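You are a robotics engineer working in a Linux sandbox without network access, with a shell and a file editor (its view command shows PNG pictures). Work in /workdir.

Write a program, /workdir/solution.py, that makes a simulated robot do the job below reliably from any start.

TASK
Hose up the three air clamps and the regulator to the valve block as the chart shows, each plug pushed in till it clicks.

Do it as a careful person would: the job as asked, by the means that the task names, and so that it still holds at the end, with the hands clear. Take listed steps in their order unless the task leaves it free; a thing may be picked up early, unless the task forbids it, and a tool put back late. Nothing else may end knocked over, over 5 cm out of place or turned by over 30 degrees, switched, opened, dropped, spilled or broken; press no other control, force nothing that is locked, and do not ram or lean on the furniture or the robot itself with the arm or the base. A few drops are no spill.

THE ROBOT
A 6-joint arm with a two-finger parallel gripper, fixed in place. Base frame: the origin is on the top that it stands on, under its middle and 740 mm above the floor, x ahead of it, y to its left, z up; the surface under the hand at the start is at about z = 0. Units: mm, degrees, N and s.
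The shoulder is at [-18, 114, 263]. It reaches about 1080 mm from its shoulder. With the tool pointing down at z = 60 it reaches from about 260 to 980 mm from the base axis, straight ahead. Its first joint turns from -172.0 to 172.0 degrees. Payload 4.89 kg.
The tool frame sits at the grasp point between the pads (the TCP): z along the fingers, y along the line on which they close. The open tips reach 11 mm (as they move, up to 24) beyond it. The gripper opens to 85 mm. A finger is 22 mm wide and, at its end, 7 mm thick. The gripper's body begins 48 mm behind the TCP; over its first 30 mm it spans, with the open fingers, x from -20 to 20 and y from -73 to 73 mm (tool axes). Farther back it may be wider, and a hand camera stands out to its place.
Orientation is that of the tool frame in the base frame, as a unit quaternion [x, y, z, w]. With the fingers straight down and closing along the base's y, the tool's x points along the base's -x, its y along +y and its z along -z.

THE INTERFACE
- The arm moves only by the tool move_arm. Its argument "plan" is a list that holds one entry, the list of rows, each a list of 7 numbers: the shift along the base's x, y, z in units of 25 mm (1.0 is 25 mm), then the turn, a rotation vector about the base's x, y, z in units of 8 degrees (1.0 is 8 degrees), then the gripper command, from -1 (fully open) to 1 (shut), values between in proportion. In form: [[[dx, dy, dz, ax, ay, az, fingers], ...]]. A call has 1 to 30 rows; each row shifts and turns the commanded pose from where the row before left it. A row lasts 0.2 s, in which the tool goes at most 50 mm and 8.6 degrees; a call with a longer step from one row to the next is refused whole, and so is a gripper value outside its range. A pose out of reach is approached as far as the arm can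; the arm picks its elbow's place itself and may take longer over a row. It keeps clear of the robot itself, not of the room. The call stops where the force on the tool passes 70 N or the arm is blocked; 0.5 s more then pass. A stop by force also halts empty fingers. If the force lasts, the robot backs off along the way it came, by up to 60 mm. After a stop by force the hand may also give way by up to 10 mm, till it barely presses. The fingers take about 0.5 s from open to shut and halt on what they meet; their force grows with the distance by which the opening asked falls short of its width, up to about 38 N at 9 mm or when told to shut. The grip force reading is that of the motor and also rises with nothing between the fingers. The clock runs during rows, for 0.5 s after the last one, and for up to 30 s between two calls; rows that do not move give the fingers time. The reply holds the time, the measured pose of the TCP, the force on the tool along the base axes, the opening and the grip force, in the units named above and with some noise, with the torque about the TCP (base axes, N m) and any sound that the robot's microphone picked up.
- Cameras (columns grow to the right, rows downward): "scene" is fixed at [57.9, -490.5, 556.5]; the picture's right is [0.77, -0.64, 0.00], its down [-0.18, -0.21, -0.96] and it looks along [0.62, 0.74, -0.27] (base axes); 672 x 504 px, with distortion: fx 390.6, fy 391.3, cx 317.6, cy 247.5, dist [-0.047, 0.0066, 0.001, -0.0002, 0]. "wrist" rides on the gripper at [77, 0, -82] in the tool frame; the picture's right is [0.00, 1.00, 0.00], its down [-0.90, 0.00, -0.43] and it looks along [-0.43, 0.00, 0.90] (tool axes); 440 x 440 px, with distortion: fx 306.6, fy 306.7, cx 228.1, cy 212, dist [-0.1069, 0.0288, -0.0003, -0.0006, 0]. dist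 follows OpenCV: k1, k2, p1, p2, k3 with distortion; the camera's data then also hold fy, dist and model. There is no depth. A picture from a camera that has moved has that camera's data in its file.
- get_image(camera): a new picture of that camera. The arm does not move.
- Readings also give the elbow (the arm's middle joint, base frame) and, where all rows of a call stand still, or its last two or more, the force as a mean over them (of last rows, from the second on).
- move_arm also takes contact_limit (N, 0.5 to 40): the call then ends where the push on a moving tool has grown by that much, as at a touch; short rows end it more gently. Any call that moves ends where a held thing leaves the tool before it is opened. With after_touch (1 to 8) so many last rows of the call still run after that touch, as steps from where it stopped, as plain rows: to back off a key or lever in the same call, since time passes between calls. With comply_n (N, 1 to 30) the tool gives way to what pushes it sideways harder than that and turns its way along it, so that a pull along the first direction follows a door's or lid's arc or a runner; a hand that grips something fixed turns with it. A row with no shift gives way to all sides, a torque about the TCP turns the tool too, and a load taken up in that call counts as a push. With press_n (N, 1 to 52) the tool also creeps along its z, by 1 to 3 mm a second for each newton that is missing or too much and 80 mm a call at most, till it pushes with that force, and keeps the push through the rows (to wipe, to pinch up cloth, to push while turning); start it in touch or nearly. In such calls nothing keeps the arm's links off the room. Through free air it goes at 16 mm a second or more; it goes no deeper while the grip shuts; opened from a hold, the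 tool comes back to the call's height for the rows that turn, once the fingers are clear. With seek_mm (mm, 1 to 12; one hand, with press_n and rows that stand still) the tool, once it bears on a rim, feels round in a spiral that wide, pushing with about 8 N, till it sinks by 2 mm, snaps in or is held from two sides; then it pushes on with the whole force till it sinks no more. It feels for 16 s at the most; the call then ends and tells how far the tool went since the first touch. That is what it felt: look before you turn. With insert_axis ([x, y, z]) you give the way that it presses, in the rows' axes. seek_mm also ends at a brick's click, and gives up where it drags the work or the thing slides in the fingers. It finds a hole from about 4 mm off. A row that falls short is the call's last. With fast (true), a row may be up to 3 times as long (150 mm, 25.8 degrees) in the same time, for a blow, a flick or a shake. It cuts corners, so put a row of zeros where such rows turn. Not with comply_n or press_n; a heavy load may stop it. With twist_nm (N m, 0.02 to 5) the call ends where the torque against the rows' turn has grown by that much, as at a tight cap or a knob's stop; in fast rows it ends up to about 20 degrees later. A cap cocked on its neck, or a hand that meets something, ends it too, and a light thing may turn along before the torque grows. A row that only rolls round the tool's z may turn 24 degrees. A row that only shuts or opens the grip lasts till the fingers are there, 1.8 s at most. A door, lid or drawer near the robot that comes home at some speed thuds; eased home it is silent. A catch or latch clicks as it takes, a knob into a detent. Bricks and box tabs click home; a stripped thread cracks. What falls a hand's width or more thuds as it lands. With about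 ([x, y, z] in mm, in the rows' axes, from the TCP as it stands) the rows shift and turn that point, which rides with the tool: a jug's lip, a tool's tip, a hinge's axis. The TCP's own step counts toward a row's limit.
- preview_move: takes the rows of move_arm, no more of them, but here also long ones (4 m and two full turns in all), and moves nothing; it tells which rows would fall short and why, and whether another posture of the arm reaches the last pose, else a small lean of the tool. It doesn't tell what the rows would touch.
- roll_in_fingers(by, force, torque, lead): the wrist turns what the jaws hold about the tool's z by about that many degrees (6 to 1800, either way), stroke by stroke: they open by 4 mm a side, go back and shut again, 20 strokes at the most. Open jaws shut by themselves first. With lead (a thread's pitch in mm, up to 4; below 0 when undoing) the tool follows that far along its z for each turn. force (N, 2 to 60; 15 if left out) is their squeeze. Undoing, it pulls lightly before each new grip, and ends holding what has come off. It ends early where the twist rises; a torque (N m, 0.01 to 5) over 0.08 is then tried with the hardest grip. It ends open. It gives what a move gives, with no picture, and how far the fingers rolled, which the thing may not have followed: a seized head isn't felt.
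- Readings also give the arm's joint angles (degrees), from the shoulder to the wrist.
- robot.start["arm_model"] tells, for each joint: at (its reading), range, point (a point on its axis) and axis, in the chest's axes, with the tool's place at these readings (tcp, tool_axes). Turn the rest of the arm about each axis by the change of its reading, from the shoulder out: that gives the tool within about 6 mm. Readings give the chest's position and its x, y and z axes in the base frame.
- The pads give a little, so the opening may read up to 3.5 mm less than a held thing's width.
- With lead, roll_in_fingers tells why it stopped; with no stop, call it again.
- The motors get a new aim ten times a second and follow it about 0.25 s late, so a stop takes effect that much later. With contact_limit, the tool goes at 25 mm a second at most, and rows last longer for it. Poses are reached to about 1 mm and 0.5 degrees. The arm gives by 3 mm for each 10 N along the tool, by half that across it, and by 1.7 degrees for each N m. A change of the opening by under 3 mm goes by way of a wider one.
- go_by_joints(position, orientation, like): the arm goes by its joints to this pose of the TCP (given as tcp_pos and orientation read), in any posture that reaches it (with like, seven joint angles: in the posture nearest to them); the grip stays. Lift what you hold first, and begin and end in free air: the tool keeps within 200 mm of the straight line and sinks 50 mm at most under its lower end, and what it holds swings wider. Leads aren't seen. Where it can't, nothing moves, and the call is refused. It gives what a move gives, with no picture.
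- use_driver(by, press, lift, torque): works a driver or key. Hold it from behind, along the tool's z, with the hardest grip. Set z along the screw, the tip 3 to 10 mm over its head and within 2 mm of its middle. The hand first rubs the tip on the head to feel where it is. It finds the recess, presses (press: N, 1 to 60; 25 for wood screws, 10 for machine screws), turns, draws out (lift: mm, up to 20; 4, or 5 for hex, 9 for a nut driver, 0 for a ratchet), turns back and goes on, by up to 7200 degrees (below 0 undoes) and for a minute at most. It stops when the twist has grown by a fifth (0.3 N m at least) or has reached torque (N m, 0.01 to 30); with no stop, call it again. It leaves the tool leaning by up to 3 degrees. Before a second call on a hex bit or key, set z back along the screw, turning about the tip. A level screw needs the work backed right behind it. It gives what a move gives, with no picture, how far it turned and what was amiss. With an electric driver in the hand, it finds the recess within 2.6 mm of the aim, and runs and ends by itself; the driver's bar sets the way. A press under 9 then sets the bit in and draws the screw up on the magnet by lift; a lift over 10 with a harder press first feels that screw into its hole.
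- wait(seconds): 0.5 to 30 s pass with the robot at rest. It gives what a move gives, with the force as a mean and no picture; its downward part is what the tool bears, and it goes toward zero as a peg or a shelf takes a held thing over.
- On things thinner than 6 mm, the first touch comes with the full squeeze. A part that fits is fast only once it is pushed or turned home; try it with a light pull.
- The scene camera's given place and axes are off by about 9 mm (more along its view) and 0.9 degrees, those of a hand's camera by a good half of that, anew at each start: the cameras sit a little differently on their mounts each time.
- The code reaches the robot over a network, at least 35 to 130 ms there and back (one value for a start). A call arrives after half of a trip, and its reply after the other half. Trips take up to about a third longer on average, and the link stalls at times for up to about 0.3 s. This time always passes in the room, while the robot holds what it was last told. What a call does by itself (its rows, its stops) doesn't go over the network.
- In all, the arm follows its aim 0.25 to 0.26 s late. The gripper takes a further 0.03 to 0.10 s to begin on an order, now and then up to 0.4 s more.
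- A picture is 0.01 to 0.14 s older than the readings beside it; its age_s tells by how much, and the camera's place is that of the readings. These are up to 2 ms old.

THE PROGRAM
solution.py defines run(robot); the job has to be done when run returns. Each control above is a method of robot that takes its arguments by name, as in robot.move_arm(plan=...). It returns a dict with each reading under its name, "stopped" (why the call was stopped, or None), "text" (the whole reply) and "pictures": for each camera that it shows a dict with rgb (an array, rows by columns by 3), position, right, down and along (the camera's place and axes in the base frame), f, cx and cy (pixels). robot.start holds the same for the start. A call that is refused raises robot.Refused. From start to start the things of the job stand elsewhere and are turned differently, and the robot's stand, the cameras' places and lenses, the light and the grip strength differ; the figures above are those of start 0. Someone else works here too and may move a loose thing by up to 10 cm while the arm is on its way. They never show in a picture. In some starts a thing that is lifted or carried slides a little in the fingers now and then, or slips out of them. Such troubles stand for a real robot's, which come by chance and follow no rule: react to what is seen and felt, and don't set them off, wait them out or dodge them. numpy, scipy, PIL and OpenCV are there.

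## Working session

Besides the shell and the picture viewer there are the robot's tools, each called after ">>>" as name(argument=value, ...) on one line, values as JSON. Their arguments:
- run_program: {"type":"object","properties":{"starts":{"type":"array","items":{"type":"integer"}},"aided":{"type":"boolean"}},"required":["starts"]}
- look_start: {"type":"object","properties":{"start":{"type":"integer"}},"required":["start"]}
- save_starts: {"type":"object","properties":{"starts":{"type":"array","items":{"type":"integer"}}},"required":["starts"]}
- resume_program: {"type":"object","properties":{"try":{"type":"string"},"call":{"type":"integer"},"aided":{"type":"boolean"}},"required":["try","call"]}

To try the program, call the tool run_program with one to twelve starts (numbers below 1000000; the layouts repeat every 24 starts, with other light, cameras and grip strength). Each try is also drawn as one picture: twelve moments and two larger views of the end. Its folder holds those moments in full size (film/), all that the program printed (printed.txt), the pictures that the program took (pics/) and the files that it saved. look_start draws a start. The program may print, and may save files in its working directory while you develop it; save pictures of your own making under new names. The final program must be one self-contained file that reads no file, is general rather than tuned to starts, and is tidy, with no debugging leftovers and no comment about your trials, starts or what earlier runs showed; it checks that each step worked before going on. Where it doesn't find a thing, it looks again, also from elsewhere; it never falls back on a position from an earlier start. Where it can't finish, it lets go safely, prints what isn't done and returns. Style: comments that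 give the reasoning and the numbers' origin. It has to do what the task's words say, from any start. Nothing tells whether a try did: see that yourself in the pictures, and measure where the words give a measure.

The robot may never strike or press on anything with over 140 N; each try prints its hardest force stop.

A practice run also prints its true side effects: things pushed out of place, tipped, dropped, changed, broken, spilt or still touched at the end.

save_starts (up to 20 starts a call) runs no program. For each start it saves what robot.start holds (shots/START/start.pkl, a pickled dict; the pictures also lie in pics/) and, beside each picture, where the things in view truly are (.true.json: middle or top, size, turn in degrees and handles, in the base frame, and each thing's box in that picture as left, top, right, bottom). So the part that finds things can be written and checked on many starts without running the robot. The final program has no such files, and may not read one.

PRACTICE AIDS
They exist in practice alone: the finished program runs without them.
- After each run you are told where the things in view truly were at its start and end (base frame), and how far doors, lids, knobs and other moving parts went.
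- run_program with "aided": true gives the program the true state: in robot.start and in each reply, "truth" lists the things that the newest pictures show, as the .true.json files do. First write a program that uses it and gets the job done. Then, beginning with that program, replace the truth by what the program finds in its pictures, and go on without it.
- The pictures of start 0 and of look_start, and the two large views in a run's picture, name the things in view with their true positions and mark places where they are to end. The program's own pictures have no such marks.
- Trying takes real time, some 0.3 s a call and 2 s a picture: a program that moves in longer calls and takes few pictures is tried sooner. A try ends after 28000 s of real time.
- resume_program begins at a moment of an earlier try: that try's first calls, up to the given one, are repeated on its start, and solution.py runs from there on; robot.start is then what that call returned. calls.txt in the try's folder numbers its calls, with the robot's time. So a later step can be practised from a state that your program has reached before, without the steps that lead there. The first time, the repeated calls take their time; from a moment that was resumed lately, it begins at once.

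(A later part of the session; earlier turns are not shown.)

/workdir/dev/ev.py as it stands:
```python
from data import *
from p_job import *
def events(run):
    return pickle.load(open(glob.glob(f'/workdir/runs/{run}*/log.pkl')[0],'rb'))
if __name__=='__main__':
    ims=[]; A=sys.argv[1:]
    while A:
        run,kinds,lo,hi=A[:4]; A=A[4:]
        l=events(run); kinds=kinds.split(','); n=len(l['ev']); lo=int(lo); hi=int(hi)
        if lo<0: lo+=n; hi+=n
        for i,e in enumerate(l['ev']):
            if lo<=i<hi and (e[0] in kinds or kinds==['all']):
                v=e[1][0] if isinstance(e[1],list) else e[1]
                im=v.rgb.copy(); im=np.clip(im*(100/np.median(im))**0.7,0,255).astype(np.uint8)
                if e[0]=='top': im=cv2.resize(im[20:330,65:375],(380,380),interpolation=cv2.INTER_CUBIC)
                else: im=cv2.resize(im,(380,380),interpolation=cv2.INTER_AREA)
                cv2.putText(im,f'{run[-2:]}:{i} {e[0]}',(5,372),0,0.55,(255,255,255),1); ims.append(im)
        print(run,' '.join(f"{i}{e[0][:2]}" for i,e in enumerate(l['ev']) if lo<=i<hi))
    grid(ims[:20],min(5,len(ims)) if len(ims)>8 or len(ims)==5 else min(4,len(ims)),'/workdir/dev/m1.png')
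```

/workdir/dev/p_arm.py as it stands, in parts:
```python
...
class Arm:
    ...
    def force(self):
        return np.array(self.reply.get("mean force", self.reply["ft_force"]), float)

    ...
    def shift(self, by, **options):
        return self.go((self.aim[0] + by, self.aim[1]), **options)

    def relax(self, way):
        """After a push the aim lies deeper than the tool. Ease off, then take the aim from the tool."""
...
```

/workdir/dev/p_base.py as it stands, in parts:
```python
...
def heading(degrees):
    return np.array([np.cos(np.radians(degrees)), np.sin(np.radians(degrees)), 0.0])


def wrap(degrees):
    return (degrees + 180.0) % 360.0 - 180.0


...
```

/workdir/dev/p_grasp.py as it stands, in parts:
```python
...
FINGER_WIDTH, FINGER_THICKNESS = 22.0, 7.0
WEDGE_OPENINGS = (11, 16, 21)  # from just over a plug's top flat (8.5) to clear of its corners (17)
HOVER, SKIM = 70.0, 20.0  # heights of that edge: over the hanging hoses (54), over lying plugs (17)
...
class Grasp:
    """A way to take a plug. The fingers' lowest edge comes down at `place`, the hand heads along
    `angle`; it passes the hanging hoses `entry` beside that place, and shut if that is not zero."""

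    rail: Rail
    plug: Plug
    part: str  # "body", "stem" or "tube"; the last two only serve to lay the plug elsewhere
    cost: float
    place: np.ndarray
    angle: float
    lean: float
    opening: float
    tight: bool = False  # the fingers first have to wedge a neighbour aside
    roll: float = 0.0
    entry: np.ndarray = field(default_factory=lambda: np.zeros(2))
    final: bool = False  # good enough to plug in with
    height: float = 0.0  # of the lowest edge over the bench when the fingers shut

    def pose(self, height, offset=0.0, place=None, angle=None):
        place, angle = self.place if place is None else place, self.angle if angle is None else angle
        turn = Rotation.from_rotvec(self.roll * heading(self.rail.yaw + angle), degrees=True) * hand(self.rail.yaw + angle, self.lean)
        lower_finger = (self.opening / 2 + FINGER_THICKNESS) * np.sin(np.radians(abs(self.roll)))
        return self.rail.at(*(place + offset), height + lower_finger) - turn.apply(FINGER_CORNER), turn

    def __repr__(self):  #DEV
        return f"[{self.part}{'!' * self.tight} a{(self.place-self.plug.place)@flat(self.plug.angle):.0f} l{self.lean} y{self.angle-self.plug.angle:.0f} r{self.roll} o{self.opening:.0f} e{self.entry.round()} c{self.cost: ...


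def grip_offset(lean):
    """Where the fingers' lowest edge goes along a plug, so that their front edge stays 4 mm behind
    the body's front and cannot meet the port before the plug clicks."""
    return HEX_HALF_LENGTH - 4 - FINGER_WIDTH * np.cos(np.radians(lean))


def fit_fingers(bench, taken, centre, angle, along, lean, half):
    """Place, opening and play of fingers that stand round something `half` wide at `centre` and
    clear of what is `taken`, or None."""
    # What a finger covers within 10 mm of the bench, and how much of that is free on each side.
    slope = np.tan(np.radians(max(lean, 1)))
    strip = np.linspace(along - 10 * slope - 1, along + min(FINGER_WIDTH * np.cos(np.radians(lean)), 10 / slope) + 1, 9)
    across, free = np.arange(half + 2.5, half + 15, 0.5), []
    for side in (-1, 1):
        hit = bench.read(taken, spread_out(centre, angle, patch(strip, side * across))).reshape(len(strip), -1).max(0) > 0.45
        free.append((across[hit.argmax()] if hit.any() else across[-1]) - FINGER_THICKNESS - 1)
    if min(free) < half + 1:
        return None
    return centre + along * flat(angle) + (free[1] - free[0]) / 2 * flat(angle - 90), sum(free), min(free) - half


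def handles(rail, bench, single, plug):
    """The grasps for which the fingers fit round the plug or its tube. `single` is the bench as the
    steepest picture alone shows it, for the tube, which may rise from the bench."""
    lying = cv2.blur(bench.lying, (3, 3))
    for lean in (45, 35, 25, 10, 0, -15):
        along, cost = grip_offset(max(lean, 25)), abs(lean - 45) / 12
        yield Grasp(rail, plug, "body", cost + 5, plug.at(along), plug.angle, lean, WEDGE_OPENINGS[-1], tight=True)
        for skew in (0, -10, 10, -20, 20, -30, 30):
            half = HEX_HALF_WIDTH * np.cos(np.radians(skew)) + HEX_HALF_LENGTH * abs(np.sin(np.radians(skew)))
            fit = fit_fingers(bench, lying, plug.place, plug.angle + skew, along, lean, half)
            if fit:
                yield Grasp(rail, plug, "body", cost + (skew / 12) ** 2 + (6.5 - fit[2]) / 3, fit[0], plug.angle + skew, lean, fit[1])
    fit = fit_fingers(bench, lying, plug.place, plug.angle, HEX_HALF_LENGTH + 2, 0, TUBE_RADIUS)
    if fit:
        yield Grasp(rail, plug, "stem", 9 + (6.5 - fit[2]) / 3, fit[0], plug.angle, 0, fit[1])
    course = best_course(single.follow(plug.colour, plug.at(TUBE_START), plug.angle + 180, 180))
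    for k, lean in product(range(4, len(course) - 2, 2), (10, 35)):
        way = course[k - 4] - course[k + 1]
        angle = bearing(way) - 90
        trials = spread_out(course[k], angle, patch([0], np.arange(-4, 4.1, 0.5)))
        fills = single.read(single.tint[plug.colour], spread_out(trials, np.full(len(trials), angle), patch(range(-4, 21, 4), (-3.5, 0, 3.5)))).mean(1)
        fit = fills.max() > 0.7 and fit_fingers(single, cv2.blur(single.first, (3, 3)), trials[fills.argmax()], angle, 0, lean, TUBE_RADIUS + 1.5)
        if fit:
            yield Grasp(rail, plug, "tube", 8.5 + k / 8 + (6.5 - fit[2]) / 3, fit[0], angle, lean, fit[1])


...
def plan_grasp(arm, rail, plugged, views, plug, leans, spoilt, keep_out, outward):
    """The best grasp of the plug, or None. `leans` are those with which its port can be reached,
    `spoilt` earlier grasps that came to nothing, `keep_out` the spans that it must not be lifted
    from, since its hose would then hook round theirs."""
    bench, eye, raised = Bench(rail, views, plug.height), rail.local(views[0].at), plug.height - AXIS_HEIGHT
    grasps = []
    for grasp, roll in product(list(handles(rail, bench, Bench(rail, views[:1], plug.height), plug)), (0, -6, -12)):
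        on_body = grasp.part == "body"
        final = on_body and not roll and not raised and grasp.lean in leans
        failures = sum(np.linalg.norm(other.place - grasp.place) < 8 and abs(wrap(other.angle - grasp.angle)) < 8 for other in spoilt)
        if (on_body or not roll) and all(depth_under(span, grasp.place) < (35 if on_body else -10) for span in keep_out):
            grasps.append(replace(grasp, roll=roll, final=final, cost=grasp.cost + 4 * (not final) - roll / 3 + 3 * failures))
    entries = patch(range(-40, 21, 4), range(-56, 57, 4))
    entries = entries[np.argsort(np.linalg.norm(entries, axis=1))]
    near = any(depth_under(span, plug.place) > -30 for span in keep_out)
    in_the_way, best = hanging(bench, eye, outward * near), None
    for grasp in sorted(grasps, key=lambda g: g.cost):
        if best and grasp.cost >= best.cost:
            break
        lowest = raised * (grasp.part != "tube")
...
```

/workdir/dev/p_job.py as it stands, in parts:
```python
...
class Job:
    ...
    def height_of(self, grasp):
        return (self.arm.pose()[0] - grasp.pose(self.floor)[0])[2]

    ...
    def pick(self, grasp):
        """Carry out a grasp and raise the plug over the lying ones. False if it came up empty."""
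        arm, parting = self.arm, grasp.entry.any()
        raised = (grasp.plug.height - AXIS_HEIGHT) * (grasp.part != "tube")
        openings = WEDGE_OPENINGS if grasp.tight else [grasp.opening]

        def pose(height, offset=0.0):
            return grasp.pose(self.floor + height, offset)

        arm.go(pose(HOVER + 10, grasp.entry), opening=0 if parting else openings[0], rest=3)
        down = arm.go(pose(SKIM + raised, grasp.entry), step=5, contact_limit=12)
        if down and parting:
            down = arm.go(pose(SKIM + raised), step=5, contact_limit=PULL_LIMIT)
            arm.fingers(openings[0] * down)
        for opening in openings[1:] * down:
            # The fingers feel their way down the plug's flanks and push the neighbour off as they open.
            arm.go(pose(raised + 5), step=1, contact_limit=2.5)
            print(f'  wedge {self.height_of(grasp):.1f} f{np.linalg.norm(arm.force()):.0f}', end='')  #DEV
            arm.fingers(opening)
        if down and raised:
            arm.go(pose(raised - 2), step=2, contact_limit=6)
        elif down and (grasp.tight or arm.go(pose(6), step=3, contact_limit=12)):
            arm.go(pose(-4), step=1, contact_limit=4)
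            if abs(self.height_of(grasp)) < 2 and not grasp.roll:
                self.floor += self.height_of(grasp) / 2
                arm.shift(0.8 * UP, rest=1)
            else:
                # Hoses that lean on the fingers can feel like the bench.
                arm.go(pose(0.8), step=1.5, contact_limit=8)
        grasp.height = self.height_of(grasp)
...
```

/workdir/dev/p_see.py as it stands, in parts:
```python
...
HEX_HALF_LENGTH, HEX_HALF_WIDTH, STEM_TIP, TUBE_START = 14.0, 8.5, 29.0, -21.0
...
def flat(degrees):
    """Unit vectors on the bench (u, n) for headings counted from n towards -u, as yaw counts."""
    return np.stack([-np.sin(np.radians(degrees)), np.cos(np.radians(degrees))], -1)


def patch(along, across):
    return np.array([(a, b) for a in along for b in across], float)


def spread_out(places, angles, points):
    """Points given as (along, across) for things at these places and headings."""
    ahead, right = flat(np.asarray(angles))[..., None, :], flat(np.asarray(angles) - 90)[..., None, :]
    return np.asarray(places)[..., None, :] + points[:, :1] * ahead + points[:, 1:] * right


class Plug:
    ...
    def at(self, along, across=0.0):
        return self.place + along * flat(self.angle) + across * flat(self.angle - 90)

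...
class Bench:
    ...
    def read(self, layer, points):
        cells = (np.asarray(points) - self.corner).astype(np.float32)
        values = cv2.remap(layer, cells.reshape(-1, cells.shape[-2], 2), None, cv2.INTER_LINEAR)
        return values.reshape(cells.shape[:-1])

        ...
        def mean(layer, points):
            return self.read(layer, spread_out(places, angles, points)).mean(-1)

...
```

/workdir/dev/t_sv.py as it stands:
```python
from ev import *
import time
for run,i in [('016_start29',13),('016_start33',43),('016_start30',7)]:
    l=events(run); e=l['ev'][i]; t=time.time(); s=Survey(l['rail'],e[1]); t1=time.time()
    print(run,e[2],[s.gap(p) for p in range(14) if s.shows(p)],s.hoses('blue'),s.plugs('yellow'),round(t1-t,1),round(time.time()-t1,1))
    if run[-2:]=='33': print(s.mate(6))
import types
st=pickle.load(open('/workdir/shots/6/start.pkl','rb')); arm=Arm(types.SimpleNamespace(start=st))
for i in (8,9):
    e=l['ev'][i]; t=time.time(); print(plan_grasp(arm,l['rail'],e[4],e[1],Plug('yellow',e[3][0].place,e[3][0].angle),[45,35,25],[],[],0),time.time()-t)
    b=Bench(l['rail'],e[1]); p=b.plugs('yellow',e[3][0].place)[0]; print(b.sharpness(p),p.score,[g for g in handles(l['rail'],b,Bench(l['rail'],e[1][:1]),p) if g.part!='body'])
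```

>>> resume_program(try="016_start30", call=94)

```text
start 30: the program ran to its end; ended at 376 s after 161 calls; force stops 0; side effects: none; picture: runs/018_start30/film.png
truly, at the start (base frame, mm): red air hose middle [195.0, -299.0, 4.0]; red hose plug middle [158.0, -176.0, 8.0], turned 6.0 degrees; red hose plug middle [204.0, -171.0, 8.0], turned 6.0 degrees; blue air hose middle [334.0, -353.0, 4.0]; blue hose plug middle [334.0, -224.0, 8.0], turned -10.0 degrees; blue hose plug middle [380.0, -232.0, 8.0], turned -10.0 degrees; yellow air hose middle [471.0, -336.0, 4.0]; yellow hose plug middle [430.0, -214.0, 8.0], turned 8.0 degrees; yellow hose plug middle [476.0, -207.0, 8.0], turned 8.0 degrees; blue air hose middle [591.0, -310.0, 7.0]; blue hose plug middle [540.0, -190.0, 8.0], turned 14.0 degrees; blue hose plug middle [584.0, -183.0, 8.0], turned 14.0 degrees; yellow air hose middle [654.0, -344.0, 6.0]; yellow hose plug middle [654.0, -217.0, 8.0], turned -12.0 degrees; yellow hose plug middle [703.0, -223.0, 8.0], turned -12.0 degrees; blue air hose middle [796.0, -364.0, 4.0]
truly, at the end (base frame, mm): red air hose middle [195.0, -299.0, 4.0]; red hose plug middle [158.0, -176.0, 8.0], turned 6.0 degrees; red hose plug middle [204.0, -171.0, 8.0], turned 6.0 degrees; blue air hose middle [334.0, -353.0, 4.0]; blue hose plug middle [334.0, -224.0, 8.0], turned -10.0 degrees; blue hose plug middle [380.0, -232.0, 8.0], turned -10.0 degrees; yellow air hose middle [470.0, -336.0, 4.0]; yellow hose plug middle [430.0, -214.0, 8.0], turned 8.0 degrees; yellow hose plug middle [476.0, -207.0, 8.0], turned 8.0 degrees; blue air hose middle [566.0, -247.0, 27.0]; blue hose plug middle [478.0, -119.0, 50.0], turned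 1.0 degrees; blue hose plug middle [660.0, -137.0, 8.0], turned -3.0 degrees; yellow air hose middle [702.0, -248.0, 18.0]; yellow hose plug middle [681.0, -138.0, 13.0], turned -29.0 degrees; blue air hose middle [796.0, -364.0, 4.0]; blue hose plug middle [760.0, -240.0, 8.0], turned 6.0 degrees
RESULT 2 375.9 []
```

```bash
cd /workdir/dev; cut -c1-170 ../runs/018_start30/out.txt; python3 ev.py 018_start30 all 0 15
```

```text
#0 c7 t152 survey 146
  mate (b(169,-30,7|0.92), 43, 15) 108
  wedge 16.7 f1  wedge 12.4 f1  pick b(170,-30,6|0.99) [body! a-6 l45 y0 r0 o21 e[0. 0.] c5.0] h9.4 f2 w0.0 MISS move
#3 c32 t190 survey 86
  mate (b(180,-30,7|0.94), 39, 14) 104
  wedge 12.8 f1  wedge 12.5 f1STOP stopped in row 3: the held thing left the tool; the commanded pose is now the measured one False [ 623.6 -157.3   39.6] [ 624. -155.   
  pick b(181,-32,6|0.99) [body! a-6 l45 y0 r0 o21 e[0. 0.] c5.0] h9.8 f2 w0.2 MISS move
#6 c57 t226 survey 206
  mate (b(187,-29,4|0.88), 32, 14) 98
  wedge 13.9 f1  wedge 13.6 f2  pick b(187,-30,4|0.99) [body! a-6 l45 y0 r0 o21 e[0. 0.] c8.0] h10.5 f2 w0.0 MISS move
#9 c82 t262 survey 146
  mate (b(196,-29,2|0.90), 39, 14) 105
  wedge 14.7 f1  wedge 14.7 f1  pick b(197,-31,0|0.98) [body! a-6 l45 y0 r0 o21 e[0. 0.] c5.0] h14.4 f2 w21.4 MISS move
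#12 c105 t295 survey 86
  mate (b(201,-29,2|0.93), 35, 13) 102
  wedge 13.9 f0  wedge 12.9 f1  pick b(202,-30,1|0.98) [body! a-6 l45 y0 r0 o21 e[0. 0.] c8.0] h10.2 f4 w0.0 MISS move
#15 c130 t331 survey 206
  mate (b(209,-29,-2|0.87), 34, 15) 99
  wedge 14.9 f1  wedge 13.7 f1STOP stopped in row 3: the held thing left the tool; the commanded pose is now the measured one False [ 650.8 -155.8   39.4] [ 651. -155.   
  pick b(209,-30,-2|0.93) [body! a-6 l45 y0 r0 o21 e[0. 0.] c8.0] h10.0 f1 w0.1 MISS move
GAVE UP stuck at (4, 10)
#18 c155 t367 survey 300
#19 c161 t376 survey -20
RESULT 2 375.9 []
018_start30 0to 1ho 2mi 3to 4ho 5mi 6to 7ho 8mi 9to 10ho 11mi 12to 13ho 14mi
```

View /workdir/dev/m1.png

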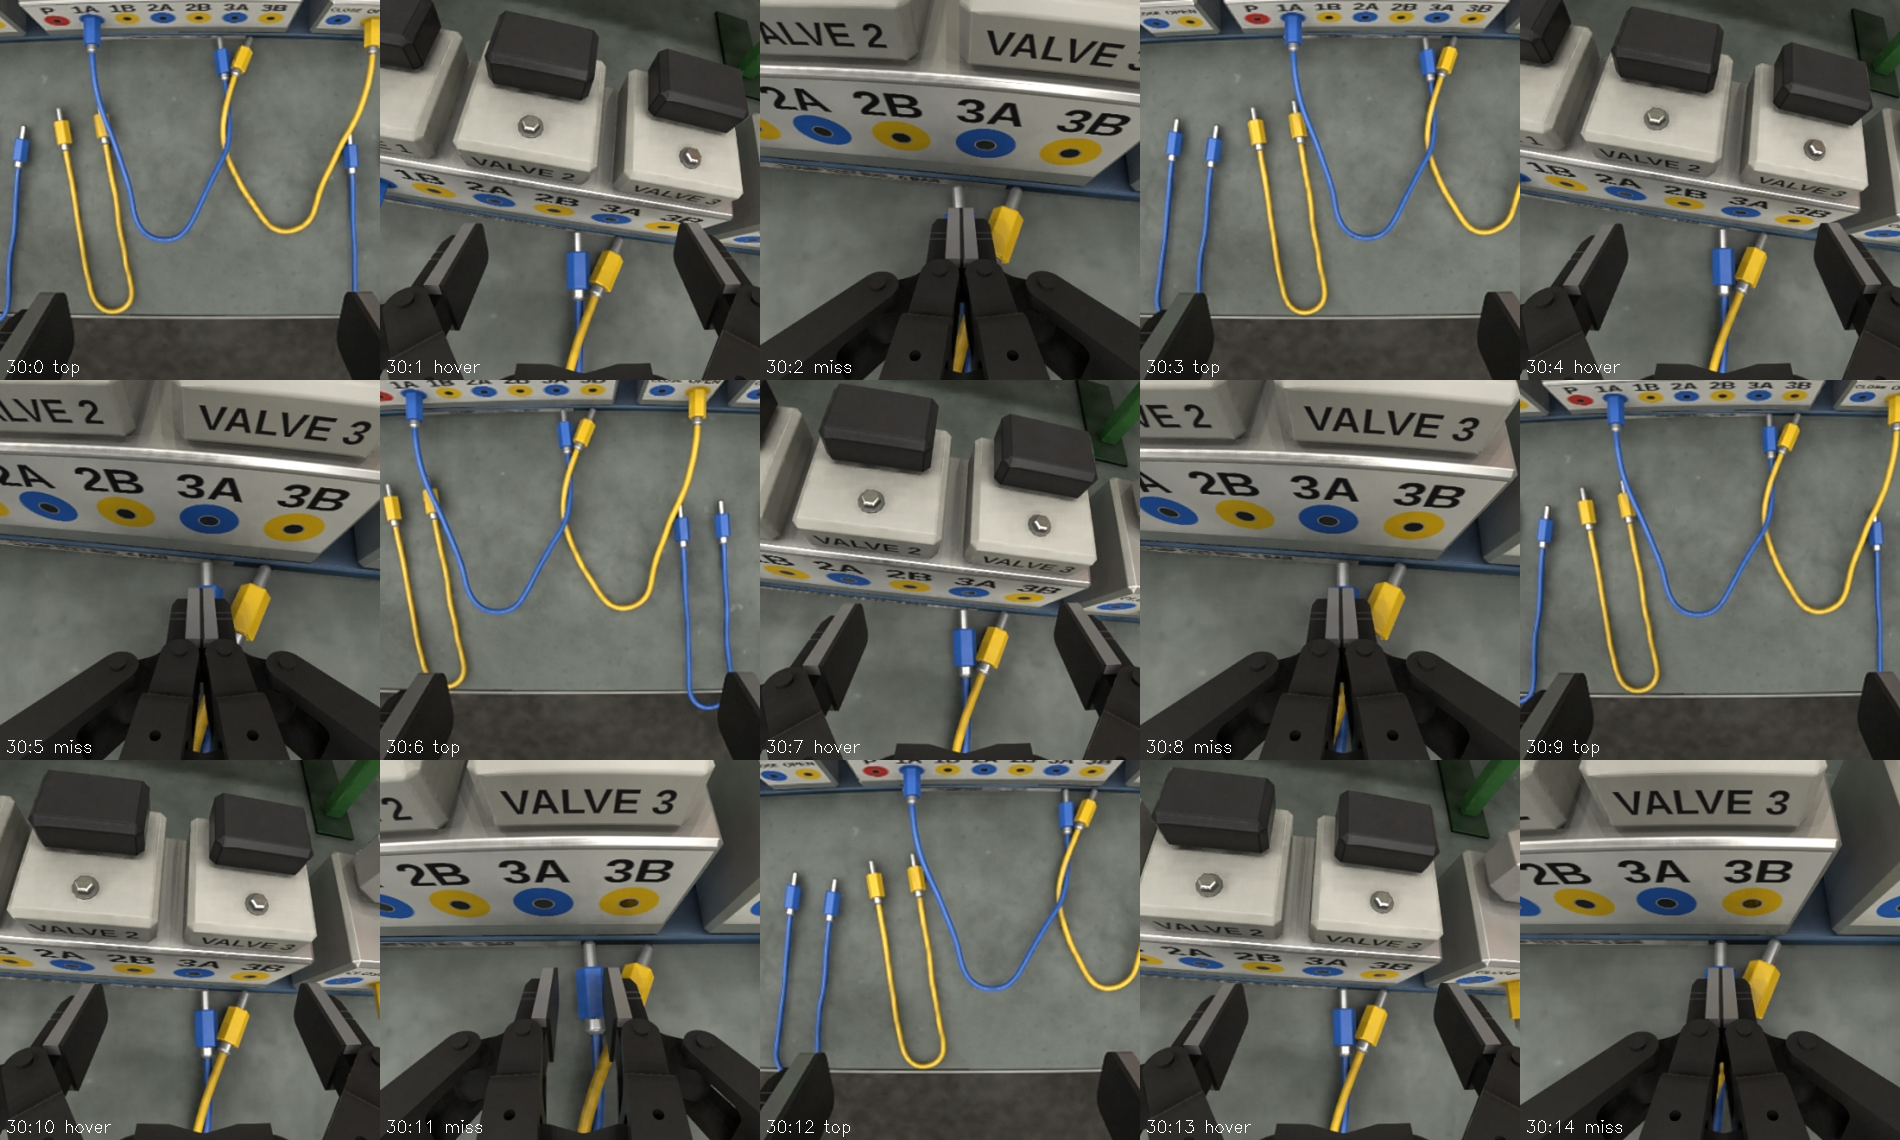

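```bash
cd /workdir/dev && python3 - <<'EOF'
s=open('p_grasp.py').read()
a=s.index("def fit_fingers("); b=s.index("    fit = fit_fingers(bench, lying, plug.place, plug.angle, HEX_HALF_LENGTH + 2")
s=s[:a]+'''def footprint(along, lean, across):
    """What a finger covers within 13 mm of the bench, where it would meet a plug or a tube on a tube."""
    slope = np.tan(np.radians(max(lean, 1)))
    return patch(np.linspace(along - 13 * slope - 1, along + min(FINGER_WIDTH * np.cos(np.radians(lean)), 13 / slope) + 1, 9), across)


def fit_fingers(bench, taken, centre, angle, along, lean, half):
    """Place, opening and play of fingers that stand round something `half` wide at `centre` and
    clear of what is `taken`, or None."""
    across, free = np.arange(half + 2.5, half + 15, 0.5), []
    for side in (-1, 1):
        hit = bench.read(taken, spread_out(centre, angle, footprint(along, lean, side * across))).reshape(-1, len(across)).max(0) > 0.45
        free.append((across[hit.argmax()] if hit.any() else across[-1]) - FINGER_THICKNESS - 1)
    if min(free) < half + 1:
        return None
    return centre + along * flat(angle) + (free[1] - free[0]) / 2 * flat(angle - 90), sum(free), min(free) - half


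def handles(rail, bench, single, plug):
    """The grasps for which the fingers fit round the plug or its tube. `single` is the bench as the
    steepest picture alone shows it, for the tube, which may rise from the bench."""
    lying = cv2.blur(bench.lying, (3, 3))
    for lean, forward in product((45, 35, 25, 10, 0, -15), (0, -6, 7, 14)):
        along, cost = grip_offset(max(lean, 25)) + forward, abs(lean - 45) / 12 + abs(forward) / 10
        blocked = bench.read(lying, spread_out(plug.place, plug.angle, footprint(along, lean, (-17, -14, -11, 11, 14, 17)))).mean()
        yield Grasp(rail, plug, "body", cost + 4 + 25 * blocked, plug.at(along), plug.angle, lean, WEDGE_OPENINGS[-1], forward, True)
        for skew in (0, -10, 10, -20, 20, -30, 30):
            half = HEX_HALF_WIDTH * np.cos(np.radians(skew)) + HEX_HALF_LENGTH * abs(np.sin(np.radians(skew)))
            fit = fit_fingers(bench, lying, plug.place, plug.angle + skew, along, lean, half)
            if fit:
                yield Grasp(rail, plug, "body", cost + (skew / 12) ** 2 + (6.5 - fit[2]) / 3, fit[0], plug.angle + skew, lean, fit[1], forward)
'''+s[b:]
s=s.replace("""            yield Grasp(rail, plug, "tube", 8.5 + k / 8 + (6.5 - fit[2]) / 3, fit[0], angle, lean, fit[1])""","""            yield Grasp(rail, plug, "tube", 8.5 + k / 8 + (6.5 - fit[2]) / 3, fit[0], angle, lean, fit[1], -5 * k)""")
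s=s.replace("""    tight: bool = False""","""    forward: float = 0.0  # along the plug, from where it is held for plugging in
    tight: bool = False""")
s=s.replace("WEDGE_OPENINGS = (11, 16, 21)","WEDGE_OPENINGS = (11, 17, 23)")
s=s.replace("final = on_body and not roll and not raised and grasp.lean in leans","final = on_body and not (roll or raised or grasp.forward) and grasp.lean in leans")
s=s.replace("""        failures = sum(np.linalg.norm(other.place - grasp.place) < 8 and abs(wrap(other.angle - grasp.angle)) < 8 for other in spoilt)
""","""        failures = sum(grasp.likeness(other) for other in spoilt)
""")
s=s.replace("""    def __repr__(self):  #DEV
        return f"[{self.part}""","""    def likeness(self, other):
        \"\"\"1 for the same grasp of the same plug, a half for one of the same kind, else 0.\"\"\"
        if np.linalg.norm(self.plug.place - other.plug.place) > 20 or (self.part, self.tight) != (other.part, other.tight):
            return 0
        return 1 if abs(self.forward - other.forward) < 15 * (self.part == "tube") + 3 and abs(wrap(self.angle - other.angle)) < 8 else 0.5

    def __repr__(self):  #DEV
        return f"[{self.part}""")
s=s.replace("cost=grasp.cost + 4 * (not final) - roll / 3 + 3 * failures","cost=grasp.cost + 4 * (not final) - roll / 3 + 4 * failures")
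open('p_grasp.py','w').write(s)
s=open('p_job.py').read()
a=s.index("        for opening in openings[1:] * down:"); b=s.index("        if down and raised:")
s=s[:a]+'''        if down and grasp.tight:
            # The fingers ride down the plug's flanks under a light push and shove the neighbour off as they open.
            arm.go(pose(raised + 5), step=1.5, contact_limit=2.5)
            for opening in openings[1:]:
                aside = 1.5 * heading(self.rail.yaw + grasp.angle + 90)
                place, turn = arm.aim
                arm.go(*[(place + side * aside, turn) for side in (0, 0, 1, -1, 1, -1, 0)], step=1.5, opening=opening, press_n=4, insert_axis=[0, 0, -1])
                print(f'  wedge {self.height_of(grasp):.1f} f{np.linalg.norm(arm.force()):.0f}', end='')  #DEV
            arm.relax(-UP)
            arm.shift(0.8 * UP * (self.height_of(grasp) < 1), rest=1)
        elif'''+s[b+10:]
s=s.replace("elif down and (grasp.tight or arm.go(pose(6), step=3, contact_limit=12)):","elif down and arm.go(pose(6), step=3, contact_limit=12):")
s=s.replace("openings = WEDGE_OPENINGS if grasp.tight else [grasp.opening]","openings = WEDGE_OPENINGS if grasp.tight else (grasp.opening,)")
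open('p_job.py','w').write(s)
EOF
sed -n '/if down and grasp.tight/,/grasp.height = /p' p_job.py; python3 t_sv.py | tail -4; echo p_job > current.txt
```

```text
        if down and grasp.tight:
            # The fingers ride down the plug's flanks under a light push and shove the neighbour off as they open.
            arm.go(pose(raised + 5), step=1.5, contact_limit=2.5)
            for opening in openings[1:]:
                aside = 1.5 * heading(self.rail.yaw + grasp.angle + 90)
                place, turn = arm.aim
                arm.go(*[(place + side * aside, turn) for side in (0, 0, 1, -1, 1, -1, 0)], step=1.5, opening=opening, press_n=4, insert_axis=[0, 0, -1])
                print(f'  wedge {self.height_of(grasp):.1f} f{np.linalg.norm(arm.force()):.0f}', end='')  #DEV
            arm.relax(-UP)
            arm.shift(0.8 * UP * (self.height_of(grasp) < 1), rest=1)
        elif down and raised:
            arm.go(pose(raised - 2), step=2, contact_limit=6)
        elif down and arm.go(pose(6), step=3, contact_limit=12):
            arm.go(pose(-4), step=1, contact_limit=4)
            if abs(self.height_of(grasp)) < 2 and not grasp.roll:
                self.floor += self.height_of(grasp) / 2
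                arm.shift(0.8 * UP, rest=1)
            else:
                # Hoses that lean on the fingers can feel like the bench.
                arm.go(pose(0.8), step=1.5, contact_limit=8)
        grasp.height = self.height_of(grasp)
[body! a-6 l45 y0 r0 o23 e[0. 0.] c11.4] 0.47315502166748047
0.8549741 0.99423784 [[stem a16 l0 y0 r0.0 o21 e[0. 0.] c9.0]]
[body! a-6 l45 y0 r0 o23 e[-2. -4.] c11.3] 0.6941239833831787
0.83677346 0.9647843 [[stem a16 l0 y0 r0.0 o21 e[0. 0.] c9.0]]
```

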